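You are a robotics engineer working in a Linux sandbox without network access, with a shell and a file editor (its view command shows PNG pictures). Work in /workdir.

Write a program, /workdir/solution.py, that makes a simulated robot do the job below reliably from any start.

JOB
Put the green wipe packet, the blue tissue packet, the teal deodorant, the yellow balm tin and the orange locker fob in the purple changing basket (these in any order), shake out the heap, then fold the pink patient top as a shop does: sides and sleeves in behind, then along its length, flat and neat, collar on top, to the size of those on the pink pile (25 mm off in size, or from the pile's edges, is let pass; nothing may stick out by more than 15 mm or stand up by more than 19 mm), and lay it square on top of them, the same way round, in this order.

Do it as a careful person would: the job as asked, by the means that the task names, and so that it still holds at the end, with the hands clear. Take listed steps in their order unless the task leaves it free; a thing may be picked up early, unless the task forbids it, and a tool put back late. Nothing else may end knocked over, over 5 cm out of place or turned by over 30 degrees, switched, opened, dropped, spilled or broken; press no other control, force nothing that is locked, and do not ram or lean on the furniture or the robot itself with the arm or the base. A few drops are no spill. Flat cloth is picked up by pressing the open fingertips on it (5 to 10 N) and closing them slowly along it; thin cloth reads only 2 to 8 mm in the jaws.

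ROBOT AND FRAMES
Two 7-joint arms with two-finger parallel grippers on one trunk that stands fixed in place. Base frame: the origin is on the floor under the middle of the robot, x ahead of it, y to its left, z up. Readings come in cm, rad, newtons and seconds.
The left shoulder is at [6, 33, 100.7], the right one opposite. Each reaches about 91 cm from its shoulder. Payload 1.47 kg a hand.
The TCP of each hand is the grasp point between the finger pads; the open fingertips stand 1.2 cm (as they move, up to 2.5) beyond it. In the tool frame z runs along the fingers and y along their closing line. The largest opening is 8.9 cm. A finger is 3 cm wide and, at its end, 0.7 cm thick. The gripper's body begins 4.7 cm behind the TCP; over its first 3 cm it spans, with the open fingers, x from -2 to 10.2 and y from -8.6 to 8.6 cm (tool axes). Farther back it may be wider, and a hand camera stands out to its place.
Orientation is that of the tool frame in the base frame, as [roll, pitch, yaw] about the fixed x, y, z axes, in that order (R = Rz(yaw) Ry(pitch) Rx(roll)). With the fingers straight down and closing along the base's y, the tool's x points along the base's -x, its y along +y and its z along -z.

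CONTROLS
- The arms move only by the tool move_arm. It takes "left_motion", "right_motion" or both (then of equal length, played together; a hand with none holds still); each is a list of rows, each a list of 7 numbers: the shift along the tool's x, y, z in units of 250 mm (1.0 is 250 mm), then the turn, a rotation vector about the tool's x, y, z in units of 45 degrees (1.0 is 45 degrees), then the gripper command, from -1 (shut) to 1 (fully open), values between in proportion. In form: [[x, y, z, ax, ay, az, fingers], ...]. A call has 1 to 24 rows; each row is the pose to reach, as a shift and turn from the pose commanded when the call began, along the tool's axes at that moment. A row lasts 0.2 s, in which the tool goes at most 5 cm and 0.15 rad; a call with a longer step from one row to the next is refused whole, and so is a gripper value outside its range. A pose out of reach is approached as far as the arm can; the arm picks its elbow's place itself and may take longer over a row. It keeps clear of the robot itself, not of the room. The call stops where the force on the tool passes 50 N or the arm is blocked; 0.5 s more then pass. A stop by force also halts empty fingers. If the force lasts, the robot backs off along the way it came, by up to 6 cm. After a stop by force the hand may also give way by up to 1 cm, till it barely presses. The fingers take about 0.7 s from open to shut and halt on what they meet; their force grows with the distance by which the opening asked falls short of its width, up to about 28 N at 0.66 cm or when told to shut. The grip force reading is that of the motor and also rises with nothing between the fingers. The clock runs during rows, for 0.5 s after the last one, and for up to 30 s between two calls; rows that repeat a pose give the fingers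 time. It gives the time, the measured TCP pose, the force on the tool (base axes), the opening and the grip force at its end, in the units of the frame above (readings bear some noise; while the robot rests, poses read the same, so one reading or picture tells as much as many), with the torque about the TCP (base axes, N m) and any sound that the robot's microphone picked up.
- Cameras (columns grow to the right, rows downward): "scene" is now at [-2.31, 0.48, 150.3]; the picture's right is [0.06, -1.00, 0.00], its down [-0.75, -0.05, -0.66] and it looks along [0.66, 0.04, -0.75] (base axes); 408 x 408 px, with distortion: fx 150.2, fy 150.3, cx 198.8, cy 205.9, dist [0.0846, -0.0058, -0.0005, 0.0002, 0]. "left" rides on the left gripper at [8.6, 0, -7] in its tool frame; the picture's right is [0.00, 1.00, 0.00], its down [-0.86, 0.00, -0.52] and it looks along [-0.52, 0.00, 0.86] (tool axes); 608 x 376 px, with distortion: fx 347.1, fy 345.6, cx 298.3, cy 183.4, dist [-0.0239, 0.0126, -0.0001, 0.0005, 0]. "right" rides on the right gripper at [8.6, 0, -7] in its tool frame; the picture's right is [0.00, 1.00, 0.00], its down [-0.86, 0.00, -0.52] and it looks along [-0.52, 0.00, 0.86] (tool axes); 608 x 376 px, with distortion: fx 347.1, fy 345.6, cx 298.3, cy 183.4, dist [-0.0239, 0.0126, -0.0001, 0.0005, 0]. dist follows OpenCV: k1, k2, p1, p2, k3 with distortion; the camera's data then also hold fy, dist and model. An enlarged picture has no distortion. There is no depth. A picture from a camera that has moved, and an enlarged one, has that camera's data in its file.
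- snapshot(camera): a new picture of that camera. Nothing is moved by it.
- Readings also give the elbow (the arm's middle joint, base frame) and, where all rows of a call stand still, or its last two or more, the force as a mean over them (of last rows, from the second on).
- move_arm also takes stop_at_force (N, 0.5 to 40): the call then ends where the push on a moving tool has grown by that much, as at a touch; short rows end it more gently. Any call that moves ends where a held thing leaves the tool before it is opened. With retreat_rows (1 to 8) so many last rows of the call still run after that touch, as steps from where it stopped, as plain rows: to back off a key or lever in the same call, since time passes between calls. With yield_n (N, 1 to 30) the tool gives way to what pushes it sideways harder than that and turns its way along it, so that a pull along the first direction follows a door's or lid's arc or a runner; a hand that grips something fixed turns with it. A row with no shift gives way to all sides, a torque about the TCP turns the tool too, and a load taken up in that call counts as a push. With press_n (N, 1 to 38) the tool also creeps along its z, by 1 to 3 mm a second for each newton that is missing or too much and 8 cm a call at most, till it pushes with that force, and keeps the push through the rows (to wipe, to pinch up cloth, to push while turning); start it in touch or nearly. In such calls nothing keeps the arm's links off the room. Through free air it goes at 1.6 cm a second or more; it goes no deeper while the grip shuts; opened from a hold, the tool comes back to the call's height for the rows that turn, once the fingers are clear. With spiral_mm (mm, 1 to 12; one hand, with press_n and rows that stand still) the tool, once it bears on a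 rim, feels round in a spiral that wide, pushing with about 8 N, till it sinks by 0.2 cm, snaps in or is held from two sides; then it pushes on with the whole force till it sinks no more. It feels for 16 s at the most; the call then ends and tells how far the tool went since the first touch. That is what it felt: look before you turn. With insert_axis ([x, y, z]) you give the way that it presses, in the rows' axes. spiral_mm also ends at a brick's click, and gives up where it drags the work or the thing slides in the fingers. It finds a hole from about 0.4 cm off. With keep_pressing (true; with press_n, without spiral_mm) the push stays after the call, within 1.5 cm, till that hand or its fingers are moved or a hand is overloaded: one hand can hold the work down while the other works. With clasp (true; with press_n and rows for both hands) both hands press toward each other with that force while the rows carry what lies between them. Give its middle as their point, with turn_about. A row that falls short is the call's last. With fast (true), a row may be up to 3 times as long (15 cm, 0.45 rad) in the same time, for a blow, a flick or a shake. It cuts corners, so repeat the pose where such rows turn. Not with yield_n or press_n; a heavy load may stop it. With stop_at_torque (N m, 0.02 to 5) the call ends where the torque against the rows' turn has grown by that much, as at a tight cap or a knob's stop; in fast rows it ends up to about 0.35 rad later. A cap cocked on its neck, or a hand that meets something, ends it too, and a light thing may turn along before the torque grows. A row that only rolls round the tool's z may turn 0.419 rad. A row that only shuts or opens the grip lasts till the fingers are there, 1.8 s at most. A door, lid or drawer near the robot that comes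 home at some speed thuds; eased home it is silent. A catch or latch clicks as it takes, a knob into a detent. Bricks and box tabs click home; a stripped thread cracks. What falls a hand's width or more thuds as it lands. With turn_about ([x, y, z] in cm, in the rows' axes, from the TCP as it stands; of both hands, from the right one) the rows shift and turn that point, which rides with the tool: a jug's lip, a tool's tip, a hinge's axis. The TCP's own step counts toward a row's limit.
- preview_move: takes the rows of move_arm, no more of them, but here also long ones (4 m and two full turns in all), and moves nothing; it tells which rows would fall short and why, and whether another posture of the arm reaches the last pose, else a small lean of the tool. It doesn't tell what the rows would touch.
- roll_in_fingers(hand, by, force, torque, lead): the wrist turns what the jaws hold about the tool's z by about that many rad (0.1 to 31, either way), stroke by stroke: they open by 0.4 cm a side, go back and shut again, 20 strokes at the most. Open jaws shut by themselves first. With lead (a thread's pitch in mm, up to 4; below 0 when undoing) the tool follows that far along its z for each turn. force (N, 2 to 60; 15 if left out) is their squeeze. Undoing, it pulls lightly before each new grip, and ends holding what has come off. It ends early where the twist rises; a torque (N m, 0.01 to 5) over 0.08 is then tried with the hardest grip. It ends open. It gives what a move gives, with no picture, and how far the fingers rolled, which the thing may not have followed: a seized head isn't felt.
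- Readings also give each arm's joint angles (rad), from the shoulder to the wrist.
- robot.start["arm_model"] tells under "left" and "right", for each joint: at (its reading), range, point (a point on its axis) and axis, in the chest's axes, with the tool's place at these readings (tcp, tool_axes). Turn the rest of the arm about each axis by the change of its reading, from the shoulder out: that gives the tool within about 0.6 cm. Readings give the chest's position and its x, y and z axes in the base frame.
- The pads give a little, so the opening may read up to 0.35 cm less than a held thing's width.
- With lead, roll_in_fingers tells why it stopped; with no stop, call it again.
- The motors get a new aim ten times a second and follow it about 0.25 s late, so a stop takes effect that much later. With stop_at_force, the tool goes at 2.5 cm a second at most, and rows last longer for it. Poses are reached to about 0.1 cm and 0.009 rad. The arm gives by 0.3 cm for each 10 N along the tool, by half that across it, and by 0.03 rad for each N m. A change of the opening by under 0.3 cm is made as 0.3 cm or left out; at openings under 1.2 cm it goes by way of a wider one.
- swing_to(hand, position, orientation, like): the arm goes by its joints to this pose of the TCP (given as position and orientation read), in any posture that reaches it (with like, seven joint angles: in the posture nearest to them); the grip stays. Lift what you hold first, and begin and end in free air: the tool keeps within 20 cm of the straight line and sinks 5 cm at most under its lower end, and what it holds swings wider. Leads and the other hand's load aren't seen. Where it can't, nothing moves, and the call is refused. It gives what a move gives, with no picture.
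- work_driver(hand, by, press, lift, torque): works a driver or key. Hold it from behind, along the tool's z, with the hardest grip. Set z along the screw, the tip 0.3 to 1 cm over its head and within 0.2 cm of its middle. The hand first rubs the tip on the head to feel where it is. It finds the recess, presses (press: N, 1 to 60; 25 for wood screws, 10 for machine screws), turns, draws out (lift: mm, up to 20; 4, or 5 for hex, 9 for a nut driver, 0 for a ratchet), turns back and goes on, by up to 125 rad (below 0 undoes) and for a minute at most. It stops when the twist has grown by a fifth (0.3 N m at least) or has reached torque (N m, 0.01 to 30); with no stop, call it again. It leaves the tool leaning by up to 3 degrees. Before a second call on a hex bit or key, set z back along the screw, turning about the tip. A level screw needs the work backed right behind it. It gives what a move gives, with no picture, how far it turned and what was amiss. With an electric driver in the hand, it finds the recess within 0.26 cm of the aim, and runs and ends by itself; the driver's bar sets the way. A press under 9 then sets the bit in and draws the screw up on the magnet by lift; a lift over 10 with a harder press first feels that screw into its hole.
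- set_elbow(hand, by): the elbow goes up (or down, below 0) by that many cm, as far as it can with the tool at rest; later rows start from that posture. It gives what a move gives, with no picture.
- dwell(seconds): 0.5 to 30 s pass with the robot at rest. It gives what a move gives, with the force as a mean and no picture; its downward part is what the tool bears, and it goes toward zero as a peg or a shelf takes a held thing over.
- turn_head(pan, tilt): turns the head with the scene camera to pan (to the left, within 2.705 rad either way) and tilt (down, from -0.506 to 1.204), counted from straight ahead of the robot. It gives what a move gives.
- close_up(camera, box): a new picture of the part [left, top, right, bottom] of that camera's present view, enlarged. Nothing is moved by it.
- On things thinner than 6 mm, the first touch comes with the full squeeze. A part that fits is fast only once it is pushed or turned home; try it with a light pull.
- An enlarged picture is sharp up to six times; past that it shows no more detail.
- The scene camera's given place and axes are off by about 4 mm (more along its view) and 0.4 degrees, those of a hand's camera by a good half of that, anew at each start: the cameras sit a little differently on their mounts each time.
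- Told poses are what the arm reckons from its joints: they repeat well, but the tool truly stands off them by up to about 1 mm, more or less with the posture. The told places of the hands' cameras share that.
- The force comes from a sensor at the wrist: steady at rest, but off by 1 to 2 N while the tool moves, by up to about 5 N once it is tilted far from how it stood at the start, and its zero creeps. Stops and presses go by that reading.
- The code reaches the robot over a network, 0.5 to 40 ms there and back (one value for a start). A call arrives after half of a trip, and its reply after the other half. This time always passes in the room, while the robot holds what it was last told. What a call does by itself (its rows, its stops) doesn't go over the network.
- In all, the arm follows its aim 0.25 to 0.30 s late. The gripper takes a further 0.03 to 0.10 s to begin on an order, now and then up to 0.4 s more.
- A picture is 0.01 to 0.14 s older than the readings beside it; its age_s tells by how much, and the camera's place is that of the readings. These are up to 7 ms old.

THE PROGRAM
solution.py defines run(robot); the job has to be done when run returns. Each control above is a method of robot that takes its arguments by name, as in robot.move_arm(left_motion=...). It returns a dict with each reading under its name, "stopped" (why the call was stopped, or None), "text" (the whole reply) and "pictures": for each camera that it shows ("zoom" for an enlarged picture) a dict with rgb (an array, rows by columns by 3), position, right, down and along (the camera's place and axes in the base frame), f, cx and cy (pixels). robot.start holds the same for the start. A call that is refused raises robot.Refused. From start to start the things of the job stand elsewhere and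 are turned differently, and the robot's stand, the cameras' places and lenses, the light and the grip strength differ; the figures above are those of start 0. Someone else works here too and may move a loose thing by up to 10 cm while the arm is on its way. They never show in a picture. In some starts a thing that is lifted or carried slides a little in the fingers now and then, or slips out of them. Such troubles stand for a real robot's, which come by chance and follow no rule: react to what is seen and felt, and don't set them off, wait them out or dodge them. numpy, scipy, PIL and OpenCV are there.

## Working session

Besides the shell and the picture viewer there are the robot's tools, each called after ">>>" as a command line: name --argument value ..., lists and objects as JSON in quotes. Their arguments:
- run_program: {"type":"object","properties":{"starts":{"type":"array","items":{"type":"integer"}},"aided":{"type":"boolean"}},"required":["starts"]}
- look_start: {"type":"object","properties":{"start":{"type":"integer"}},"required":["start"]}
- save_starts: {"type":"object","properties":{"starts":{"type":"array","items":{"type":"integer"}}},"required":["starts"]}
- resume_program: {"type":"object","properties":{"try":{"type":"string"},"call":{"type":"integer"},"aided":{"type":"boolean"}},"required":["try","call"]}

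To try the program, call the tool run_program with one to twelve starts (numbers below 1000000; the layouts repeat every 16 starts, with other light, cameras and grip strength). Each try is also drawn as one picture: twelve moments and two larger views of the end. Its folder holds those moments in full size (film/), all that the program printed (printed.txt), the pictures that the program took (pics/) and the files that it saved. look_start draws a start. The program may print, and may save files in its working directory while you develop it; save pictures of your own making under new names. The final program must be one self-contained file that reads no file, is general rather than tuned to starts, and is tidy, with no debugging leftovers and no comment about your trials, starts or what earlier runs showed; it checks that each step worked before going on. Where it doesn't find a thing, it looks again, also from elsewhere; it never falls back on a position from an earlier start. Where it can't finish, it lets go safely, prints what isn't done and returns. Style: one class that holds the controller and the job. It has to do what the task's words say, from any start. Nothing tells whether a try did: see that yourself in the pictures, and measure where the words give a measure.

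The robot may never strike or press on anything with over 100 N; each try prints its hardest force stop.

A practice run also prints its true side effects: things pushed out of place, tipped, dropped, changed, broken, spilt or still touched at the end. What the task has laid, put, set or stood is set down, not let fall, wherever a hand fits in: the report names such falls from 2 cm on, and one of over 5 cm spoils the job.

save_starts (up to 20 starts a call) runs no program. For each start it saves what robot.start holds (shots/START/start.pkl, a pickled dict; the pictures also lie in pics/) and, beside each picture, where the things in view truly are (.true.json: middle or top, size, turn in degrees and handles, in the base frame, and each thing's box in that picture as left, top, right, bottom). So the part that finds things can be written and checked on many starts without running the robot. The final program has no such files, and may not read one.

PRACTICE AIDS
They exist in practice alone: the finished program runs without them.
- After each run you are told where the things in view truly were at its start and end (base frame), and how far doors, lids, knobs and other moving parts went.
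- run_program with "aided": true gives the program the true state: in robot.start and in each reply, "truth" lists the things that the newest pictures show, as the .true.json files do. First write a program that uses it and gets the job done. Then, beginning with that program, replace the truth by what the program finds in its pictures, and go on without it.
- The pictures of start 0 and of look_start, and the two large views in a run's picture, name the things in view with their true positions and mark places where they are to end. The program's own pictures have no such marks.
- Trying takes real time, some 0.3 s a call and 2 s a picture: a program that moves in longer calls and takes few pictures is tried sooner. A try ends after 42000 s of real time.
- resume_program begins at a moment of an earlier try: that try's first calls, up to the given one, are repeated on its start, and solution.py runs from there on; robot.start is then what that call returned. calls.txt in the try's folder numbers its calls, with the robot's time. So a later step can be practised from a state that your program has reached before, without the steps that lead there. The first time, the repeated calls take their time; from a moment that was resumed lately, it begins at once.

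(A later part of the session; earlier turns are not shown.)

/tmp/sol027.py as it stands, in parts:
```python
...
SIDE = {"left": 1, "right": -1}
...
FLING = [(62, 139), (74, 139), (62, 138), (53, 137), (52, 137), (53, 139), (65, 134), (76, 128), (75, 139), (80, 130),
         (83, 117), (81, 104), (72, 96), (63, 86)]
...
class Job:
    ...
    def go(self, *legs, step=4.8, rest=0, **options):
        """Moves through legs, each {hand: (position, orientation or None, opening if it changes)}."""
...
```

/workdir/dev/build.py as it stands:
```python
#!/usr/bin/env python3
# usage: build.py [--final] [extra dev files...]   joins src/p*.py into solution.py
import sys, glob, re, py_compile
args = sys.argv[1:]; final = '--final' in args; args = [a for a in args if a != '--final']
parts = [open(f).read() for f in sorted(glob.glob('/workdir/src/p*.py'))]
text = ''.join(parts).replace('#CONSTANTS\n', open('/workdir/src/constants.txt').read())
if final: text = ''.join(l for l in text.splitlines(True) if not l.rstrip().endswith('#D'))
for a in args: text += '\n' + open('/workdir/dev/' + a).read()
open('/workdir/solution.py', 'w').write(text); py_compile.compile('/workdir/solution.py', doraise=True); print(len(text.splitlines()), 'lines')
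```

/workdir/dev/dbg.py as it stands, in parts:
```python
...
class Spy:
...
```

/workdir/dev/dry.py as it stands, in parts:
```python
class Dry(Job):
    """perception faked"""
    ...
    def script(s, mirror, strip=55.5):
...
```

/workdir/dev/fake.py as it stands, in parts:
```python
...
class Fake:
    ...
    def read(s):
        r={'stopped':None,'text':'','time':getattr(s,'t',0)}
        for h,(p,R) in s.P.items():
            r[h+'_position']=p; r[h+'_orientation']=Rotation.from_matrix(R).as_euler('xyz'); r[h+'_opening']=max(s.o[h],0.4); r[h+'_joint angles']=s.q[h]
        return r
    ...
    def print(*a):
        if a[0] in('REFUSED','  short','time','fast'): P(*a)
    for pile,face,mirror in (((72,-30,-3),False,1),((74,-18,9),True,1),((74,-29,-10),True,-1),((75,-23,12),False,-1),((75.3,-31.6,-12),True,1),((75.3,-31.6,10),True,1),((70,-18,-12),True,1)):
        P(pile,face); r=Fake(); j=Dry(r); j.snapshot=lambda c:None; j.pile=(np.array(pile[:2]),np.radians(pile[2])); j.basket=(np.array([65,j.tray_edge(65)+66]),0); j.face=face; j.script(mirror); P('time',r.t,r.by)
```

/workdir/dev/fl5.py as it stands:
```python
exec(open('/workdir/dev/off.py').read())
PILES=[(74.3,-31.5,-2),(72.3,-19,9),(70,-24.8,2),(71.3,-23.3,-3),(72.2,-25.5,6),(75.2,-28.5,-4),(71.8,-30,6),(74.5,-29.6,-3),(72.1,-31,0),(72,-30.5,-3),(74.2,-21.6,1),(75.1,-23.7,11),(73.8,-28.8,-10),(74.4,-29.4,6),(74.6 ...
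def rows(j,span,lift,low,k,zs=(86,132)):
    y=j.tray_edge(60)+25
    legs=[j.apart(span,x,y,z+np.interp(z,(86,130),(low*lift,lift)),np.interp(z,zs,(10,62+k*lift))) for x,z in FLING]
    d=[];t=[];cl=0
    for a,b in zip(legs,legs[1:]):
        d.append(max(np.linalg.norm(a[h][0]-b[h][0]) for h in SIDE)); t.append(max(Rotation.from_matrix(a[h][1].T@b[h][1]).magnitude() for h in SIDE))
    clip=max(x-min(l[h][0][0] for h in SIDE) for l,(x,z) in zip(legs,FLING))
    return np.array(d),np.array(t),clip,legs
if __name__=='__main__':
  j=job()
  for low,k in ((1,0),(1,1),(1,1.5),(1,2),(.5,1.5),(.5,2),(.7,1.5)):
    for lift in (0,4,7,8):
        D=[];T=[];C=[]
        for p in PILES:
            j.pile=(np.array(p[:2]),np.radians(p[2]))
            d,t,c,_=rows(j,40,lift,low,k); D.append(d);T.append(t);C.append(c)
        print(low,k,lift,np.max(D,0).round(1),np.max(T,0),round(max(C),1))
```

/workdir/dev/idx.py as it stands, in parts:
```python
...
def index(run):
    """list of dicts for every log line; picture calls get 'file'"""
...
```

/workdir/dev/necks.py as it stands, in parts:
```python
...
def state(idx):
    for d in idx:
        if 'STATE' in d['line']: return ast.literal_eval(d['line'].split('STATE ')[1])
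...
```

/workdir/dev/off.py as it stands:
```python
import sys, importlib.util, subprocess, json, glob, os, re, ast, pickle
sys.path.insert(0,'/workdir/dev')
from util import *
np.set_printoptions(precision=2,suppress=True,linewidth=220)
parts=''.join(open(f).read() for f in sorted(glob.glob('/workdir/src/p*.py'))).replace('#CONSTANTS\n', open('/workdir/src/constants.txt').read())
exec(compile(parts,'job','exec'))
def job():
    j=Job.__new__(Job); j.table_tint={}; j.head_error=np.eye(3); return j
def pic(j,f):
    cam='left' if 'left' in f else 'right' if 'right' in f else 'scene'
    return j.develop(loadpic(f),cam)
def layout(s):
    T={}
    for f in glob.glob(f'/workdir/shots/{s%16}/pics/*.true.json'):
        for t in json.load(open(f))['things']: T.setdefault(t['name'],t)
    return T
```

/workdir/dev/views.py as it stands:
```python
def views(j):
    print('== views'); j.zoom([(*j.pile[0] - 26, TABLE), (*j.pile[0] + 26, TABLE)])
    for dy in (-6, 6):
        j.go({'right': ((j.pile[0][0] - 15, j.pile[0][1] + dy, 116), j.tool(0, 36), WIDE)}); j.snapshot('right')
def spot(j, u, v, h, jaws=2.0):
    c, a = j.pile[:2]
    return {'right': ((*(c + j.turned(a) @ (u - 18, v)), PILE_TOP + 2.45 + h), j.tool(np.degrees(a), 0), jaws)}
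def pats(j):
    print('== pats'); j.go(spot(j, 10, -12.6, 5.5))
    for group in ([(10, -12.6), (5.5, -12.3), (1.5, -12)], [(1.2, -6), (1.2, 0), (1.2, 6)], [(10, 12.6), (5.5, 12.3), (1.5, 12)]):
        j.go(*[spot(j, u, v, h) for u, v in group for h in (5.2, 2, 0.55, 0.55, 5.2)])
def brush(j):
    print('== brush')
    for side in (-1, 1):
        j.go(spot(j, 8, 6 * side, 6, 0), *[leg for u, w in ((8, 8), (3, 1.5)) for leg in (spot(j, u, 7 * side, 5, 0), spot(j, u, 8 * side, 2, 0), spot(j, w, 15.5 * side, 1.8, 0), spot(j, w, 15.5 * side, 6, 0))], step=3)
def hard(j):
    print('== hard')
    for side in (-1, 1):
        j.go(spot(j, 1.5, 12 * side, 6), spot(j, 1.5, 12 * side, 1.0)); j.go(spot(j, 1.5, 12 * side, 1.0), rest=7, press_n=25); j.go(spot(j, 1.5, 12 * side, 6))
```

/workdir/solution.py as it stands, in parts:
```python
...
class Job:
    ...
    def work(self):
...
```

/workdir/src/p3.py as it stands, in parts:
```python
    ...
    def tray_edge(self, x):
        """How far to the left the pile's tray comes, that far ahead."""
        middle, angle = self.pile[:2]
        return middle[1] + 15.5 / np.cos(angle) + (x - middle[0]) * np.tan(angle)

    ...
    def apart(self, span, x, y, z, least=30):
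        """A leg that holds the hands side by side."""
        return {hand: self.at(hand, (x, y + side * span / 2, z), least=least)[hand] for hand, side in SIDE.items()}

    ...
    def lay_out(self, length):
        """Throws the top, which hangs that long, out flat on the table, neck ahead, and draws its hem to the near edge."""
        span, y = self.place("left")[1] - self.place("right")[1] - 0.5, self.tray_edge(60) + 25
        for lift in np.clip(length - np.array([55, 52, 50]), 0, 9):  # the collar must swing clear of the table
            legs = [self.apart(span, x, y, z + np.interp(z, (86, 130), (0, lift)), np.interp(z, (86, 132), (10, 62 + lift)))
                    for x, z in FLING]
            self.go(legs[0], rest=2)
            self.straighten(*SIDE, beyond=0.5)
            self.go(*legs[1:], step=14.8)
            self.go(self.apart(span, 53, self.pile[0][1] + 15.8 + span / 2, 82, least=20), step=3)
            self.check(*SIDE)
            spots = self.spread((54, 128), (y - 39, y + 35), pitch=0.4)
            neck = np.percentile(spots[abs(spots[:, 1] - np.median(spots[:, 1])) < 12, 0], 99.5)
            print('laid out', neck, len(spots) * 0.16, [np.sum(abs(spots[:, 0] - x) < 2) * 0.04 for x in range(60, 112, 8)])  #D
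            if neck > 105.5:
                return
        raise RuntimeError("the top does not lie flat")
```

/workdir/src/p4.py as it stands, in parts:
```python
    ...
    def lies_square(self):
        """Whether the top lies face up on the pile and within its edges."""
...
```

```bash
cd /workdir; python3 - <<'E'
p='/workdir/src/p3.py'; s=open(p).read()
old=s[s.index("        for lift in np.clip(length"):s.index("            self.go(legs[0], rest=2)")]
new='''        for lift in np.clip(length - np.array([55, 52, 50]), 0, 8):  # the collar must swing clear of the table
            legs = [self.apart(span, x, y, z + lift, np.interp(z, (86, 132), (10, 62)) + 2 * lift) for x, z in FLING]
'''
open(p,'w').write(s.replace(old,new))
E
cd dev; cat > /tmp/c.py <<'E'
exec(open('/workdir/dev/fl5.py').read().split("if __name__")[0])
j=job()
for span in (34,40,46):
  for lift in (0,2,4,6,7,8):
    D=[];T=[]
    for p in PILES:
        j.pile=(np.array(p[:2]),np.radians(p[2])); y=j.tray_edge(60)+25
        legs=[j.apart(span,x,y,z+lift,np.interp(z,(86,132),(10,62))+2*lift) for x,z in FLING]
        D.append([max(np.linalg.norm(a[h][0]-b[h][0]) for h in SIDE) for a,b in zip(legs,legs[1:])]); T.append([max(Rotation.from_matrix(a[h][1].T@b[h][1]).magnitude() for h in SIDE) for a,b in zip(legs,legs[1:])])
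    print(span,lift,np.max(D).round(1),np.max(T,0))
E
python3 /tmp/c.py
python3 - <<'E'
p='/workdir/dev/fake.py'; s=open(p).read()
i=s.index("    for pile,face,mirror in"); 
s=s[:i]+'''    PILES=[(74.3,-31.5,-2),(72.3,-19,9),(70,-24.8,2),(71.3,-23.3,-3),(72.2,-25.5,6),(75.2,-28.5,-4),(71.8,-30,6),(74.5,-29.6,-3),(72.1,-31,0),(72,-30.5,-3),(74.2,-21.6,1),(75.1,-23.7,11),(73.8,-28.8,-10),(74.4,-29.4,6),(74.6,-18.5,9),(73,-23.7,4)]
    for n,pile in enumerate(PILES):
        if len(sys.argv)>1 and str(n) not in sys.argv[1:]: continue
        face=n%2==0; mirror=1 if n%4<2 else -1
        P(n,pile,face); r=Fake(); j=Dry(r); j.snapshot=lambda c:None; j.pile=(np.array(pile[:2]),np.radians(pile[2])); j.basket=(np.array([65,j.tray_edge(65)+66]),0); j.face=face; j.script(mirror); P('time',round(r.t))
'''
open(p,'w').write(s)
E
time python3 fake.py 2>&1 | cut -c1-170
```

```text
34 0 13.5 [0.34 0.34 0.08 0.01 0.01 0.11 0.1  0.38 0.09 0.26 0.4  0.44 0.21]
34 2 13.6 [0.38 0.38 0.08 0.01 0.01 0.11 0.1  0.41 0.13 0.26 0.43 0.41 0.21]
34 4 13.7 [0.36 0.36 0.08 0.01 0.01 0.11 0.1  0.43 0.11 0.29 0.45 0.37 0.21]
34 6 13.8 [0.33 0.33 0.08 0.01 0.01 0.11 0.1  0.39 0.13 0.31 0.47 0.34 0.21]
34 7 13.9 [0.29 0.29 0.08 0.01 0.01 0.11 0.1  0.36 0.15 0.33 0.47 0.32 0.21]
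34 8 14.0 [0.27 0.27 0.08 0.01 0.01 0.11 0.1  0.34 0.15 0.34 0.47 0.3  0.21]
40 0 13.5 [0.26 0.26 0.08 0.01 0.01 0.1  0.1  0.34 0.09 0.26 0.36 0.37 0.21]
40 2 13.5 [0.27 0.27 0.08 0.01 0.01 0.1  0.1  0.38 0.11 0.26 0.38 0.34 0.21]
40 4 13.5 [0.31 0.31 0.08 0.01 0.01 0.1  0.1  0.43 0.11 0.29 0.41 0.3  0.21]
40 6 13.7 [0.32 0.32 0.08 0.01 0.01 0.1  0.1  0.39 0.13 0.31 0.45 0.27 0.21]
40 7 13.9 [0.29 0.29 0.08 0.01 0.01 0.1  0.1  0.36 0.13 0.33 0.47 0.25 0.21]
40 8 14.0 [0.27 0.27 0.08 0.01 0.01 0.1  0.1  0.34 0.15 0.34 0.47 0.23 0.21]
46 0 13.5 [0.21 0.21 0.08 0.01 0.01 0.1  0.1  0.31 0.09 0.26 0.34 0.32 0.21]
46 2 13.5 [0.21 0.21 0.08 0.01 0.01 0.1  0.1  0.32 0.11 0.26 0.36 0.27 0.21]
46 4 13.5 [0.22 0.22 0.08 0.01 0.01 0.1  0.1  0.36 0.13 0.27 0.4  0.23 0.21]
46 6 13.5 [0.27 0.27 0.08 0.01 0.01 0.1  0.1  0.39 0.13 0.31 0.41 0.2  0.21]
46 7 13.5 [0.29 0.29 0.08 0.01 0.01 0.1  0.1  0.36 0.15 0.33 0.43 0.18 0.21]
46 8 13.6 [0.27 0.27 0.08 0.01 0.01 0.1  0.1  0.34 0.15 0.34 0.45 0.16 0.21]
0 (74.3, -31.5, -2) True
fast ['lay_out', 'lay_out'] 13
fast ['lay_on_pile', 'fold_top'] 7
fast ['lay_on_pile', 'fold_top'] 7
fast ['lay_on_pile', 'fold_top'] 7
time 238
1 (72.3, -19, 9) False
fast ['lay_out', 'lay_out'] 14
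  short ['pinch', 'pinch_folds'] left 0.5 [77.5  46.16 84.2 ] [-0.18  1.27 -0.    0.4   0.    1.46  1.39]
fast ['lay_on_pile', 'fold_top'] 7
fast ['lay_on_pile', 'fold_top'] 7
fast ['lay_on_pile', 'fold_top'] 7
time 318
2 (70, -24.8, 2) True
fast ['lay_out', 'lay_out'] 13
fast ['lay_on_pile', 'fold_top'] 7
fast ['lay_on_pile', 'fold_top'] 7
fast ['lay_on_pile', 'fold_top'] 7
time 293
3 (71.3, -23.3, -3) False
fast ['lay_out', 'lay_out'] 13
fast ['lay_on_pile', 'fold_top'] 7
fast ['lay_on_pile', 'fold_top'] 7
fast ['lay_on_pile', 'fold_top'] 7
time 318
4 (72.2, -25.5, 6) True
fast ['lay_out', 'lay_out'] 13
fast ['lay_on_pile', 'fold_top'] 7
fast ['lay_on_pile', 'fold_top'] 7
fast ['lay_on_pile', 'fold_top'] 7
time 239
5 (75.2, -28.5, -4) False
fast ['lay_out', 'lay_out'] 13
fast ['lay_on_pile', 'fold_top'] 7
fast ['lay_on_pile', 'fold_top'] 7
fast ['lay_on_pile', 'fold_top'] 7
time 318
6 (71.8, -30, 6) True
fast ['lay_out', 'lay_out'] 13
fast ['lay_on_pile', 'fold_top'] 7
fast ['lay_on_pile', 'fold_top'] 7
fast ['lay_on_pile', 'fold_top'] 7
time 294
7 (74.5, -29.6, -3) False
fast ['lay_out', 'lay_out'] 13
fast ['lay_on_pile', 'fold_top'] 7
fast ['lay_on_pile', 'fold_top'] 7
fast ['lay_on_pile', 'fold_top'] 7
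time 317
8 (72.1, -31, 0) True
fast ['lay_out', 'lay_out'] 13
fast ['lay_on_pile', 'fold_top'] 7
fast ['lay_on_pile', 'fold_top'] 7
fast ['lay_on_pile', 'fold_top'] 7
time 238
9 (72, -30.5, -3) False
fast ['lay_out', 'lay_out'] 13
fast ['lay_on_pile', 'fold_top'] 7
fast ['lay_on_pile', 'fold_top'] 7
fast ['lay_on_pile', 'fold_top'] 7
time 317
10 (74.2, -21.6, 1) True
fast ['lay_out', 'lay_out'] 14
fast ['lay_on_pile', 'fold_top'] 7
fast ['lay_on_pile', 'fold_top'] 7
fast ['lay_on_pile', 'fold_top'] 7
time 294
11 (75.1, -23.7, 11) False
fast ['lay_out', 'lay_out'] 13
fast ['lay_on_pile', 'fold_top'] 7
fast ['lay_on_pile', 'fold_top'] 7
fast ['lay_on_pile', 'fold_top'] 7
time 318
12 (73.8, -28.8, -10) True
fast ['lay_out', 'lay_out'] 13
fast ['lay_on_pile', 'fold_top'] 7
fast ['lay_on_pile', 'fold_top'] 7
fast ['lay_on_pile', 'fold_top'] 7
time 239
13 (74.4, -29.4, 6) False
fast ['lay_out', 'lay_out'] 13
fast ['lay_on_pile', 'fold_top'] 7
fast ['lay_on_pile', 'fold_top'] 7
fast ['lay_on_pile', 'fold_top'] 7
time 317
14 (74.6, -18.5, 9) True
fast ['lay_out', 'lay_out'] 14
fast ['lay_on_pile', 'fold_top'] 7
fast ['lay_on_pile', 'fold_top'] 7
fast ['lay_on_pile', 'fold_top'] 7
time 295
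15 (73, -23.7, 4) False
fast ['lay_out', 'lay_out'] 13
fast ['lay_on_pile', 'fold_top'] 7
fast ['lay_on_pile', 'fold_top'] 7
fast ['lay_on_pile', 'fold_top'] 7
time 318
real	0m28.888s
user	0m28.660s
sys	0m0.174s
```

```bash
cd /workdir; sed -i 's/np.interp(z, (86, 132), (10, 62)) + 2 \* lift/np.interp(z, (86, 122), (10, 62)) + 2 * lift/' src/p3.py; cd dev; sed -i 's/(86,132)/(86,122)/' /tmp/c.py; python3 /tmp/c.py; python3 fake.py 1 10 14 2>&1 | cut -c1-170
```

```text
34 0 13.5 [0.34 0.34 0.08 0.01 0.01 0.11 0.07 0.38 0.09 0.23 0.4  0.38 0.26]
34 2 13.6 [0.38 0.38 0.08 0.01 0.01 0.11 0.07 0.4  0.13 0.25 0.43 0.35 0.26]
34 4 13.7 [0.36 0.36 0.08 0.01 0.01 0.11 0.07 0.35 0.11 0.3  0.45 0.31 0.26]
34 6 13.8 [0.33 0.33 0.08 0.01 0.01 0.11 0.07 0.31 0.13 0.32 0.47 0.28 0.26]
34 7 13.9 [0.29 0.29 0.08 0.01 0.01 0.11 0.08 0.28 0.14 0.3  0.47 0.26 0.26]
34 8 14.0 [0.27 0.27 0.08 0.01 0.01 0.11 0.08 0.26 0.14 0.27 0.45 0.24 0.26]
40 0 13.5 [0.26 0.26 0.08 0.01 0.01 0.1  0.07 0.3  0.09 0.23 0.36 0.31 0.26]
40 2 13.5 [0.27 0.27 0.08 0.01 0.01 0.1  0.07 0.33 0.11 0.27 0.38 0.28 0.26]
40 4 13.5 [0.31 0.31 0.08 0.01 0.01 0.1  0.07 0.35 0.11 0.28 0.42 0.24 0.26]
40 6 13.7 [0.32 0.32 0.08 0.01 0.01 0.1  0.07 0.31 0.13 0.32 0.45 0.21 0.26]
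40 7 13.9 [0.29 0.29 0.08 0.01 0.01 0.1  0.07 0.28 0.14 0.3  0.45 0.21 0.26]
40 8 14.0 [0.27 0.27 0.08 0.01 0.01 0.1  0.07 0.26 0.14 0.27 0.45 0.21 0.26]
46 0 13.5 [0.21 0.21 0.08 0.01 0.01 0.1  0.07 0.23 0.09 0.21 0.35 0.26 0.26]
46 2 13.5 [0.21 0.21 0.08 0.01 0.01 0.1  0.07 0.24 0.11 0.25 0.36 0.22 0.26]
46 4 13.5 [0.22 0.22 0.08 0.01 0.01 0.1  0.07 0.28 0.12 0.27 0.36 0.21 0.26]
46 6 13.5 [0.27 0.27 0.08 0.01 0.01 0.1  0.07 0.31 0.12 0.3  0.35 0.21 0.26]
46 7 13.5 [0.29 0.29 0.08 0.01 0.01 0.1  0.07 0.28 0.14 0.3  0.35 0.21 0.26]
46 8 13.6 [0.27 0.27 0.08 0.01 0.01 0.1  0.07 0.26 0.14 0.27 0.35 0.21 0.26]
1 (72.3, -19, 9) False
fast ['lay_out', 'lay_out'] 14
  short ['pinch', 'pinch_folds'] left 0.5 [77.5  46.16 84.2 ] [-0.18  1.27 -0.    0.4   0.    1.46  1.39]
fast ['lay_on_pile', 'fold_top'] 7
fast ['lay_on_pile', 'fold_top'] 7
fast ['lay_on_pile', 'fold_top'] 7
time 318
10 (74.2, -21.6, 1) True
fast ['lay_out', 'lay_out'] 13
fast ['lay_on_pile', 'fold_top'] 7
fast ['lay_on_pile', 'fold_top'] 7
fast ['lay_on_pile', 'fold_top'] 7
time 294
14 (74.6, -18.5, 9) True
fast ['lay_out', 'lay_out'] 14
fast ['lay_on_pile', 'fold_top'] 7
fast ['lay_on_pile', 'fold_top'] 7
fast ['lay_on_pile', 'fold_top'] 7
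time 295
```

```bash
cd /workdir/dev; cat > /tmp/c2.py <<'E'
exec(open('/workdir/dev/fl5.py').read().split("if __name__")[0])
j=job()
for zs in ((86,122),(86,116),(86,112),(80,116)):
  print(zs)
  for span in (34,40):
    for lift in (0,2,4,6,8):
      T=[]
      for p in PILES:
        j.pile=(np.array(p[:2]),np.radians(p[2])); y=j.tray_edge(60)+25
        legs=[j.apart(span,x,y,z+lift,np.interp(z,zs,(10,62))+2*lift) for x,z in FLING]
        T.append([max(Rotation.from_matrix(a[h][1].T@b[h][1]).magnitude() for h in SIDE) for a,b in zip(legs,legs[1:])])
        if p==PILES[14]: L=[round(np.degrees(np.arccos(-l['right'][1][2,2]))) for l in legs]
      print(span,lift,np.max(T,0)[6:],L)
E
python3 /tmp/c2.py
```

```text
(86, 122)
34 0 [0.07 0.38 0.09 0.23 0.4  0.38 0.26] [62, 81, 62, 62, 62, 62, 62, 63, 85, 81, 69, 46, 24, 10]
34 2 [0.07 0.4  0.13 0.25 0.43 0.35 0.26] [66, 87, 66, 66, 66, 66, 66, 67, 89, 82, 73, 48, 28, 14]
34 4 [0.07 0.35 0.11 0.3  0.45 0.31 0.26] [70, 90, 70, 70, 70, 70, 70, 71, 90, 84, 75, 50, 32, 18]
34 6 [0.07 0.31 0.13 0.32 0.47 0.28 0.26] [74, 92, 74, 74, 74, 74, 74, 75, 92, 85, 76, 52, 36, 22]
34 8 [0.08 0.26 0.14 0.27 0.45 0.24 0.26] [78, 93, 78, 78, 78, 78, 78, 80, 93, 86, 78, 54, 40, 26]
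40 0 [0.07 0.3  0.09 0.23 0.36 0.31 0.26] [62, 76, 62, 62, 62, 62, 62, 62, 79, 76, 63, 42, 24, 10]
40 2 [0.07 0.33 0.11 0.27 0.38 0.28 0.26] [66, 81, 66, 66, 66, 66, 66, 66, 85, 81, 66, 44, 28, 14]
40 4 [0.07 0.35 0.11 0.28 0.42 0.24 0.26] [70, 87, 70, 70, 70, 70, 70, 70, 90, 84, 70, 46, 32, 18]
40 6 [0.07 0.31 0.13 0.32 0.45 0.21 0.26] [74, 92, 74, 74, 74, 74, 74, 74, 92, 85, 74, 48, 36, 22]
40 8 [0.07 0.26 0.14 0.27 0.45 0.21 0.26] [78, 93, 78, 78, 78, 78, 78, 78, 93, 86, 78, 52, 40, 26]
(86, 116)
34 0 [0.07 0.38 0.09 0.23 0.4  0.33 0.31] [62, 81, 62, 62, 62, 62, 62, 63, 85, 81, 69, 46, 27, 10]
34 2 [0.07 0.4  0.13 0.24 0.42 0.3  0.31] [66, 87, 66, 66, 66, 66, 66, 67, 89, 82, 72, 48, 31, 14]
34 4 [0.07 0.35 0.11 0.24 0.45 0.26 0.31] [70, 90, 70, 70, 70, 70, 70, 71, 90, 84, 75, 50, 35, 18]
34 6 [0.07 0.31 0.13 0.19 0.4  0.25 0.31] [74, 92, 74, 74, 74, 74, 74, 75, 92, 85, 76, 53, 39, 22]
34 8 [0.08 0.26 0.14 0.14 0.36 0.25 0.31] [78, 93, 78, 78, 78, 78, 78, 80, 93, 86, 78, 57, 43, 26]
40 0 [0.07 0.3  0.09 0.23 0.36 0.26 0.31] [62, 76, 62, 62, 62, 62, 62, 62, 79, 76, 63, 42, 27, 10]
40 2 [0.07 0.33 0.11 0.26 0.36 0.25 0.31] [66, 81, 66, 66, 66, 66, 66, 66, 85, 81, 66, 45, 31, 14]
40 4 [0.07 0.35 0.11 0.24 0.36 0.25 0.31] [70, 87, 70, 70, 70, 70, 70, 70, 90, 84, 70, 49, 35, 18]
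40 6 [0.07 0.31 0.13 0.19 0.36 0.25 0.31] [74, 92, 74, 74, 74, 74, 74, 74, 92, 85, 74, 53, 39, 22]
40 8 [0.07 0.26 0.14 0.14 0.36 0.25 0.31] [78, 93, 78, 78, 78, 78, 78, 78, 93, 86, 78, 57, 43, 26]
(86, 112)
34 0 [0.07 0.38 0.09 0.23 0.4  0.28 0.35] [62, 81, 62, 62, 62, 62, 62, 63, 85, 81, 69, 46, 30, 10]
34 2 [0.07 0.4  0.13 0.24 0.38 0.28 0.35] [66, 87, 66, 66, 66, 66, 66, 67, 89, 82, 72, 50, 34, 14]
34 4 [0.07 0.35 0.11 0.24 0.37 0.28 0.35] [70, 90, 70, 70, 70, 70, 70, 71, 90, 84, 75, 54, 38, 18]
34 6 [0.07 0.31 0.13 0.19 0.31 0.28 0.35] [74, 92, 74, 74, 74, 74, 74, 75, 92, 85, 76, 58, 42, 22]
34 8 [0.08 0.26 0.14 0.14 0.28 0.28 0.35] [78, 93, 78, 78, 78, 78, 78, 80, 93, 86, 78, 62, 46, 26]
40 0 [0.07 0.3  0.09 0.23 0.3  0.28 0.35] [62, 76, 62, 62, 62, 62, 62, 62, 79, 76, 63, 46, 30, 10]
40 2 [0.07 0.33 0.11 0.26 0.28 0.28 0.35] [66, 81, 66, 66, 66, 66, 66, 66, 85, 81, 66, 50, 34, 14]
40 4 [0.07 0.35 0.11 0.24 0.28 0.28 0.35] [70, 87, 70, 70, 70, 70, 70, 70, 90, 84, 70, 54, 38, 18]
40 6 [0.07 0.31 0.13 0.19 0.28 0.28 0.35] [74, 92, 74, 74, 74, 74, 74, 74, 92, 85, 74, 58, 42, 22]
40 8 [0.07 0.26 0.14 0.14 0.28 0.28 0.35] [78, 93, 78, 78, 78, 78, 78, 78, 93, 86, 78, 62, 46, 26]
(80, 116)
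34 0 [0.07 0.38 0.09 0.23 0.39 0.24 0.26] [62, 81, 62, 62, 62, 62, 62, 63, 85, 81, 69, 47, 33, 19]
34 2 [0.07 0.4  0.13 0.24 0.41 0.21 0.26] [66, 87, 66, 66, 66, 66, 66, 67, 89, 82, 72, 49, 37, 23]
34 4 [0.07 0.35 0.11 0.24 0.39 0.21 0.26] [70, 90, 70, 70, 70, 70, 70, 71, 90, 84, 75, 53, 41, 27]
34 6 [0.07 0.31 0.13 0.19 0.34 0.21 0.26] [74, 92, 74, 74, 74, 74, 74, 75, 92, 85, 76, 57, 45, 31]
34 8 [0.08 0.26 0.14 0.14 0.3  0.21 0.26] [78, 93, 78, 78, 78, 78, 78, 80, 93, 86, 78, 61, 49, 35]
40 0 [0.07 0.3  0.09 0.23 0.32 0.21 0.26] [62, 76, 62, 62, 62, 62, 62, 62, 79, 76, 63, 45, 33, 19]
40 2 [0.07 0.33 0.11 0.26 0.3  0.21 0.26] [66, 81, 66, 66, 66, 66, 66, 66, 85, 81, 66, 49, 37, 23]
40 4 [0.07 0.35 0.11 0.24 0.3  0.21 0.26] [70, 87, 70, 70, 70, 70, 70, 70, 90, 84, 70, 53, 41, 27]
40 6 [0.07 0.31 0.13 0.19 0.3  0.21 0.26] [74, 92, 74, 74, 74, 74, 74, 74, 92, 85, 74, 57, 45, 31]
40 8 [0.07 0.26 0.14 0.14 0.3  0.21 0.26] [78, 93, 78, 78, 78, 78, 78, 78, 93, 86, 78, 61, 49, 35]
```

```bash
cd /workdir; sed -i 's/np.interp(z, (86, 122), (10, 62)) + 2 \* lift/np.interp(z, (86, 112), (10, 62)) + 2 * lift/' src/p3.py; cd dev; cat stereo.py | head -60; cat top2.py | head -50; ls ../runs | tail -30
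```

```text
# usage: stereo.py RUN... : height maps from the last pairs of right-hand pictures
import sys; ARGS=sys.argv[1:]; __name__='x'
exec(open('/workdir/dev/necks.py').read())
def heights(j,files,c,ang,pitch=0.15):
    g0=j.level_grid((-24,24),(-20,20),0,pitch); xy=g0[...,:2]@j.turned(ang).T+c; P=[pic(j,f) for f in files]
    L=[np.log(cv2.GaussianBlur(cv2.imread(f).astype(np.float32).mean(2),(0,0),0.7)+4) for f in files]; L=[np.clip(l-cv2.GaussianBlur(l,(0,0),4),-.08,.08) for l in L]
    zs=np.arange(74,85,0.15); sc=[]
    for z in zs:
        g=np.dstack([xy,np.full(xy.shape[:2],z)]); a,b=[cv2.remap(l,j.project(p,g).astype(np.float32),None,cv2.INTER_LINEAR) for l,p in zip(L,P)]
        B=lambda v:cv2.GaussianBlur(v,(0,0),4.5); sc.append(B(a*b)/np.sqrt(B(a*a)*B(b*b)+1e-12))
    sc=np.array(sc); H=zs[sc.argmax(0)]; g=np.dstack([xy,H])
    ims=[cv2.remap(cv2.imread(f),j.project(p,g).astype(np.float32),None,cv2.INTER_LINEAR) for f,p in zip(files,P)]
    pink=np.all([im[...,2].astype(int)>im[...,1].astype(int)+25 for im in ims],0)&(sc.max(0)>0.45)
    return g0,H,pink,ims[0]
if True:
  out=[]
  for a in ARGS:
   for RUN in sorted(glob.glob(f'/workdir/runs/{a}*')):
    idx=index(RUN); S=state(idx); j=job(); j.table_tint={'right':0,'left':0,'scene':0}
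    for i,d in enumerate(idx):
        if d['line'].startswith('== views'):
            ds=[e for e in idx[i:] if 'file' in e and '_right' in e['file']][:2]
            g0,H,pink,im=heights(j,[e['file'] for e in ds],np.array(S['pile'][0]),S['pile'][1])
            v=cv2.applyColorMap(np.clip((H-78.3)/4.5*255,0,255).astype(np.uint8),cv2.COLORMAP_JET); v[~pink]=im[~pink]//2
            v=cv2.resize(np.ascontiguousarray(v[::-1,::-1]),None,fx=1.5,fy=1.5); px=lambda q:(int((20-q[1])*10),int((24-q[0])*10))
            cv2.rectangle(v,px((18.6,14.3)),px((-18.6,-14.3)),(255,255,255),1)
            h=H[pink]-78.3; msg=f"{os.path.basename(RUN)} med {np.median(h):.1f} p90 {np.percentile(h,90):.1f} p99 {np.percentile(h,99):.1f} top {ds[0].get('truth',{}).get('top_z',0)-78.3:.1f}"
            cv2.putText(v,msg,(3,13),0,0.42,(255,255,255),1); print(msg); out.append(v)
  n=min(4,len(out))
  while len(out)%n: out.append(out[0]*0)
  cv2.imwrite('/tmp/t.png',np.vstack([np.hstack(out[i:i+n]) for i in range(0,len(out),n)]))
# usage: top2.py RUN... : first right-hand picture of each view pair, rectified in the pile's frame
import sys; ARGS=sys.argv[1:]; __name__='x'
exec(open('/workdir/dev/necks.py').read())
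ims=[]
for a in ARGS:
  for RUN in sorted(glob.glob(f'/workdir/runs/{a}*')):
    idx=index(RUN); S=state(idx); j=job(); j.table_tint={'right':0,'left':0,'scene':0}
    if not S: continue
    c,ang=np.array(S['pile'][0]),S['pile'][1]
    for i,v in list(enumerate(e for e in range(len(idx)) if idx[e]['line'].startswith('== views')))[:2]:
            d=[e for e in idx[v:] if 'file' in e and '_right' in e['file']][0]
            p=pic(j,d['file']); g=j.level_grid((-25,25),(-21,21),79.2,0.1); g=np.dstack([g[...,:2]@j.turned(ang).T+c,g[...,2]])
            im=np.ascontiguousarray(cv2.remap(cv2.imread(d['file']),j.project(p,g).astype(np.float32),None,cv2.INTER_LINEAR)[::-1,::-1])
            px=lambda q:(int((21-q[1])*10),int((25-q[0])*10))
            for m,col in((0,(0,255,0)),(2.5,(0,255,255))): cv2.rectangle(im,px((18.6+m,14.3+m)),px((-18.6-m,-14.3-m)),col,1)
            T=d.get('truth'); loc=lambda q:(np.array(q[:2])-c)@j.turned(ang)
            if T:
              for q in T['own_corners'][:2]: cv2.circle(im,px(loc(q)),3,(255,0,0),-1)
              for q in T['own_corners'][2:]: cv2.circle(im,px(loc(q)),3,(255,255,0),-1)
              for q in T['corners']: cv2.circle(im,px(loc(q)),3,(0,0,255),-1)
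              cv2.putText(im,f"{os.path.basename(RUN)} #{d['n']} top {T['top_z']}",(3,13),0,0.5,(0,0,0),1)
              print(os.path.basename(RUN),d['n'],'top',T['top_z'],'corners',[loc(q).round(1).tolist()+[q[2]] for q in T['corners']],'neck',loc(T['neck']))
            ims.append(im)
n=min(4,len(ims))
while len(ims)%n: ims.append(ims[0]*0)
cv2.imwrite('/tmp/t.png',np.vstack([np.hstack(ims[i:i+n]) for i in range(0,len(ims),n)]))
021_start5
022_start5
023_start5
024_start213
025_start213
026_start300
026_start301
026_start302
026_start303
026_start304
026_start305
026_start306
026_start307
026_start308
026_start309
026_start310
026_start311
027_start400
027_start401
027_start402
027_start406
027_start407
027_start408
027_start409
027_start410
027_start411
027_start412
027_start414
027_start415
028_start412
```

```bash
cd /workdir/dev; cat necks.py | head -40; cat > sq.py <<'E'
import sys; ARGS=sys.argv[1:]; __name__='x'
exec(open('/workdir/dev/necks.py').read())
for a in ARGS:
  for RUN in sorted(glob.glob(f'/workdir/runs/{a}*')):
    idx=index(RUN); S=state(idx); j=job()
    if not S: continue
    j.pile=(np.array(S['pile'][0]),S['pile'][1])
    first=[e for e in idx if 'file' in e and '_right' in e['file']][0]; P0=pic(j,first['file'])
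    j.look_down=lambda *a:P0; print(os.path.basename(RUN),'pile only',end=' '); print(j.lies_square())
    for v in [e for e in range(len(idx)) if idx[e]['line'].startswith('== views')]:
        d=[e for e in idx[v:] if 'file' in e and '_right' in e['file']][0]; p=pic(j,d['file']); j.look_down=lambda *a:p
        print('   ',d['n'],d.get('truth',{}).get('top_z'),end=' '); print(j.lies_square())
E
python3 sq.py 027 2>&1 | paste - - | cut -c1-150
python3 - <<'E'
exec(open('/workdir/dev/off.py').read())
for s in range(16):
    T=layout(s); print(s,[ (k,np.round(v.get('centre',v.get('middle',[0])),1).tolist()) for k,v in T.items() if 'pink' in k])
E
```

```text
exec(open('/workdir/dev/off.py').read())
from idx import *
import builtins
def state(idx):
    for d in idx:
        if 'STATE' in d['line']: return ast.literal_eval(d['line'].split('STATE ')[1])
def jobfor(run):
    idx=index(run); j=job(); S=state(idx); j.pile=(np.array(S['pile'][0]),S['pile'][1]); j.basket=(np.array(S['basket'][0]),S['basket'][1])
    j.head_error=Rotation.from_rotvec(S['head']).as_matrix(); seen=set()
    for d in idx:
        if 'file' in d:
            cam='left' if 'left' in d['file'] else 'right' if 'right' in d['file'] else 'scene'
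            if cam not in seen: seen.add(cam); pic(j,d['file'])
            if len(seen)==3: break
    return j,idx
def rect(j,f,xs,ys,z=74.6,pitch=0.1):
    p=pic(j,f); g=j.level_grid(xs,ys,z,pitch); im=cv2.remap(cv2.imread(f),j.project(p,g).astype(np.float32),None,cv2.INTER_LINEAR)
    return np.ascontiguousarray(im[::-1,::-1]), lambda q:(int((ys[1]-q[1])/pitch),int((xs[1]-q[0])/pitch))
def cases(runs,stage,cam,nth=0):
    for run in runs:
        j,idx=jobfor(run)
        for i,d in enumerate(idx):
            if d['line'].startswith('== '+stage):
                got=[]; truth=None
                for e in idx[i+1:]:
                    if e['line'].startswith('=='): break
                    truth=e.get('truth',truth)
                    if 'file' in e and cam in os.path.basename(e['file']): got.append((e,truth))
                if len(got)>nth: yield run,j,got[nth][0],got[nth][1]
if __name__=='__main__':
    ims=[]
    for run,j,d,T in cases(sorted(glob.glob('/workdir/runs/020_start*')),'take_side','left'):
        n=T['neck']; im,px=rect(j,d['file'],(n[0]-30,n[0]+10),(n[1]-30,n[1]+30),pitch=0.1)
        cv2.circle(im,px(n),3,(0,0,255),-1)
        for c in T['own_corners'][2:]: cv2.circle(im,px(c),3,(255,0,0),-1)
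        h=T['own_corners']; cv2.putText(im,f"{run[-3:]} #{d['n']} {'front' if h[0][1]>h[1][1] else 'back'} {n}",(3,13),0,0.45,(0,255,255),1); ims.append(im)
    while len(ims)%3: ims.append(ims[0]*0)
    cv2.imwrite('/tmp/m.png',np.vstack([np.hstack(ims[i:i+3]) for i in range(0,len(ims),3)]))
027_start400 pile only stack [-17.4 -13.8  79.3] [16.8 13.6 79.3] 0.94408953	True
    239 83.1 stack [-19.  -14.6  79.3] [18.  14.8 79.3] 0.8619931	True
    248 82.2 stack [-19.8 -14.8  79.3] [18.2 15.  79.3] 0.8624265	True
    257 82.5 stack [-20.  -15.2  79.3] [17.  15.2 79.3] 0.8871366	True
027_start401 pile only stack [-17.4 -13.4  79.3] [16.8 13.8 79.3] 0.94879913	True
027_start402 pile only stack [-17.6 -13.6  79.3] [16.8 13.6 79.3] 0.9471799	True
    212 82.8 stack [-19.6 -15.2  79.3] [17.8 15.  79.3] 0.9041326	True
    221 81.7 stack [-20.  -15.2  79.3] [17.8 15.  79.3] 0.8940969	True
    230 81.8 stack [-20.  -15.   79.3] [17.8 16.  79.3] 0.89540595	True
027_start406 pile only stack [-17.4 -13.6  79.3] [17.  13.8 79.3] 0.9480175	True
027_start407 pile only stack [-17.6 -13.8  79.3] [17.  13.8 79.3] 0.94705874	True
027_start408 pile only stack [-17.4 -14.   79.3] [16.8 13.4 79.3] 0.94678414	True
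027_start409 pile only stack [-17.4 -13.6  79.3] [17.  13.8 79.3] 0.94705874	True
027_start410 pile only stack [-17.4 -13.6  79.3] [16.8 13.6 79.3] 0.9444423	True
    285 84.5 stack [-19.6 -15.4  79.3] [16.4 15.2 79.3] 0.7684126	True
    294 82.8 stack [-22.  -15.6  79.3] [16.2 14.8 79.3] 0.8232845	False
    303 82.6 stack [-21.8 -15.6  79.3] [16.2 15.  79.3] 0.89453393	False
027_start411 pile only stack [-17.4 -13.4  79.3] [16.8 13.8 79.3] 0.9455844	True
027_start414 pile only stack [-17.2 -13.6  79.3] [17.  13.6 79.3] 0.9499999	True
027_start415 pile only stack [-17.8 -13.8  79.3] [17.  13.8 79.3] 0.94411755	True
    273 83.9 stack [-21.  -15.2  79.3] [16.4 14.8 79.3] 0.9061293	True
    282 82.1 stack [-20.8 -15.2  79.3] [16.4 14.8 79.3] 0.9092026	True
    293 82.1 stack [-20.8 -15.2  79.3] [16.6 14.8 79.3] 0.91894305	True
    302 82.7 stack [-21.  -14.8  79.3] [16.8 15.6 79.3] 0.8642692	True
0 [('pink patient top', [80.2, 14.3, 78.4])]
1 [('pink patient top', [81.8, 19.8, 78.4])]
2 [('pink patient top', [80.2, 19.3, 78.4]), ('folded pink top', [70.3, -24.7, 77.3])]
3 [('pink patient top', [80.2, 19.3, 78.4])]
4 [('pink patient top', [81.8, 14.8, 78.4])]
5 [('pink patient top', [80.2, 14.3, 78.4])]
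6 [('pink patient top', [80.2, 14.3, 78.4])]
7 [('pink patient top', [81.8, 9.8, 78.4])]
8 [('pink patient top', [80.2, 14.3, 78.4])]
9 [('pink patient top', [80.2, 14.3, 78.4])]
10 [('pink patient top', [80.2, 24.3, 78.4])]
11 [('pink patient top', [80.2, 19.3, 78.4]), ('folded pink top', [74.9, -23.5, 77.3])]
12 [('pink patient top', [80.2, 14.3, 78.4]), ('folded pink top', [73.9, -28.8, 77.3])]
13 [('pink patient top', [80.2, 14.3, 78.4]), ('folded pink top', [74.4, -29.1, 77.3])]
14 [('pink patient top', [81.8, 19.8, 78.4]), ('folded pink top', [74.4, -18.3, 77.3])]
15 [('pink patient top', [81.8, 14.8, 78.4])]
```

```bash
cd /workdir/dev; cat > x4.py <<'E'
def run(robot):
    global PATIENCE
    PATIENCE = 860
    robot = Spy(robot); j = Job(robot)
    for name in ('take_heap', 'hang', 'hand_over', 'hold_up', 'take_sleeve', 'flip', 'lay_out', 'take_side', 'turn_side', 'turn_over', 'fold_sides', 'find_crease', 'take_crease', 'lay_on_pile', 'pat', 'lies_square'):
        def wrap(f, name=name):
            def g(*a):
                print('==', name, 'after call', robot.n, 't', robot.t, 'STATE', repr(dict(pile=(j.pile[0].tolist(), float(j.pile[1])), basket=(j.basket[0].tolist(), float(j.basket[1])), jaws=j.jaws, fold={h: float(v) for h, v in j.fold.items()}, slant={h: float(v) for h, v in j.slant.items()}, head=Rotation.from_matrix(j.head_error).as_rotvec().tolist())))
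                r = f(*a)
                if name == 'lies_square': views(j)
                return r
            return g
        setattr(j, name, wrap(getattr(j, name)))
    j.work()
E
python3 fake.py 1 14 0 | cut -c1-150; cd ..; python3 dev/build.py dbg.py views.py x4.py; rm -rf dev/src029; cp -r src dev/src029; python3 -m pyflakes solution.py 2>&1 | head
```

```text
0 (74.3, -31.5, -2) True
fast ['lay_out', 'lay_out'] 13
fast ['lay_on_pile', 'fold_top'] 7
fast ['lay_on_pile', 'fold_top'] 7
fast ['lay_on_pile', 'fold_top'] 7
time 238
1 (72.3, -19, 9) False
fast ['lay_out', 'lay_out'] 13
  short ['pinch', 'pinch_folds'] left 0.5 [77.5  46.16 84.2 ] [-0.18  1.27  0.01  0.4  -0.01  1.46  1.39]
fast ['lay_on_pile', 'fold_top'] 7
fast ['lay_on_pile', 'fold_top'] 7
fast ['lay_on_pile', 'fold_top'] 7
time 318
14 (74.6, -18.5, 9) True
fast ['lay_out', 'lay_out'] 13
fast ['lay_on_pile', 'fold_top'] 7
fast ['lay_on_pile', 'fold_top'] 7
fast ['lay_on_pile', 'fold_top'] 7
time 295
1095 lines
python3.13: No module named pyflakes
```

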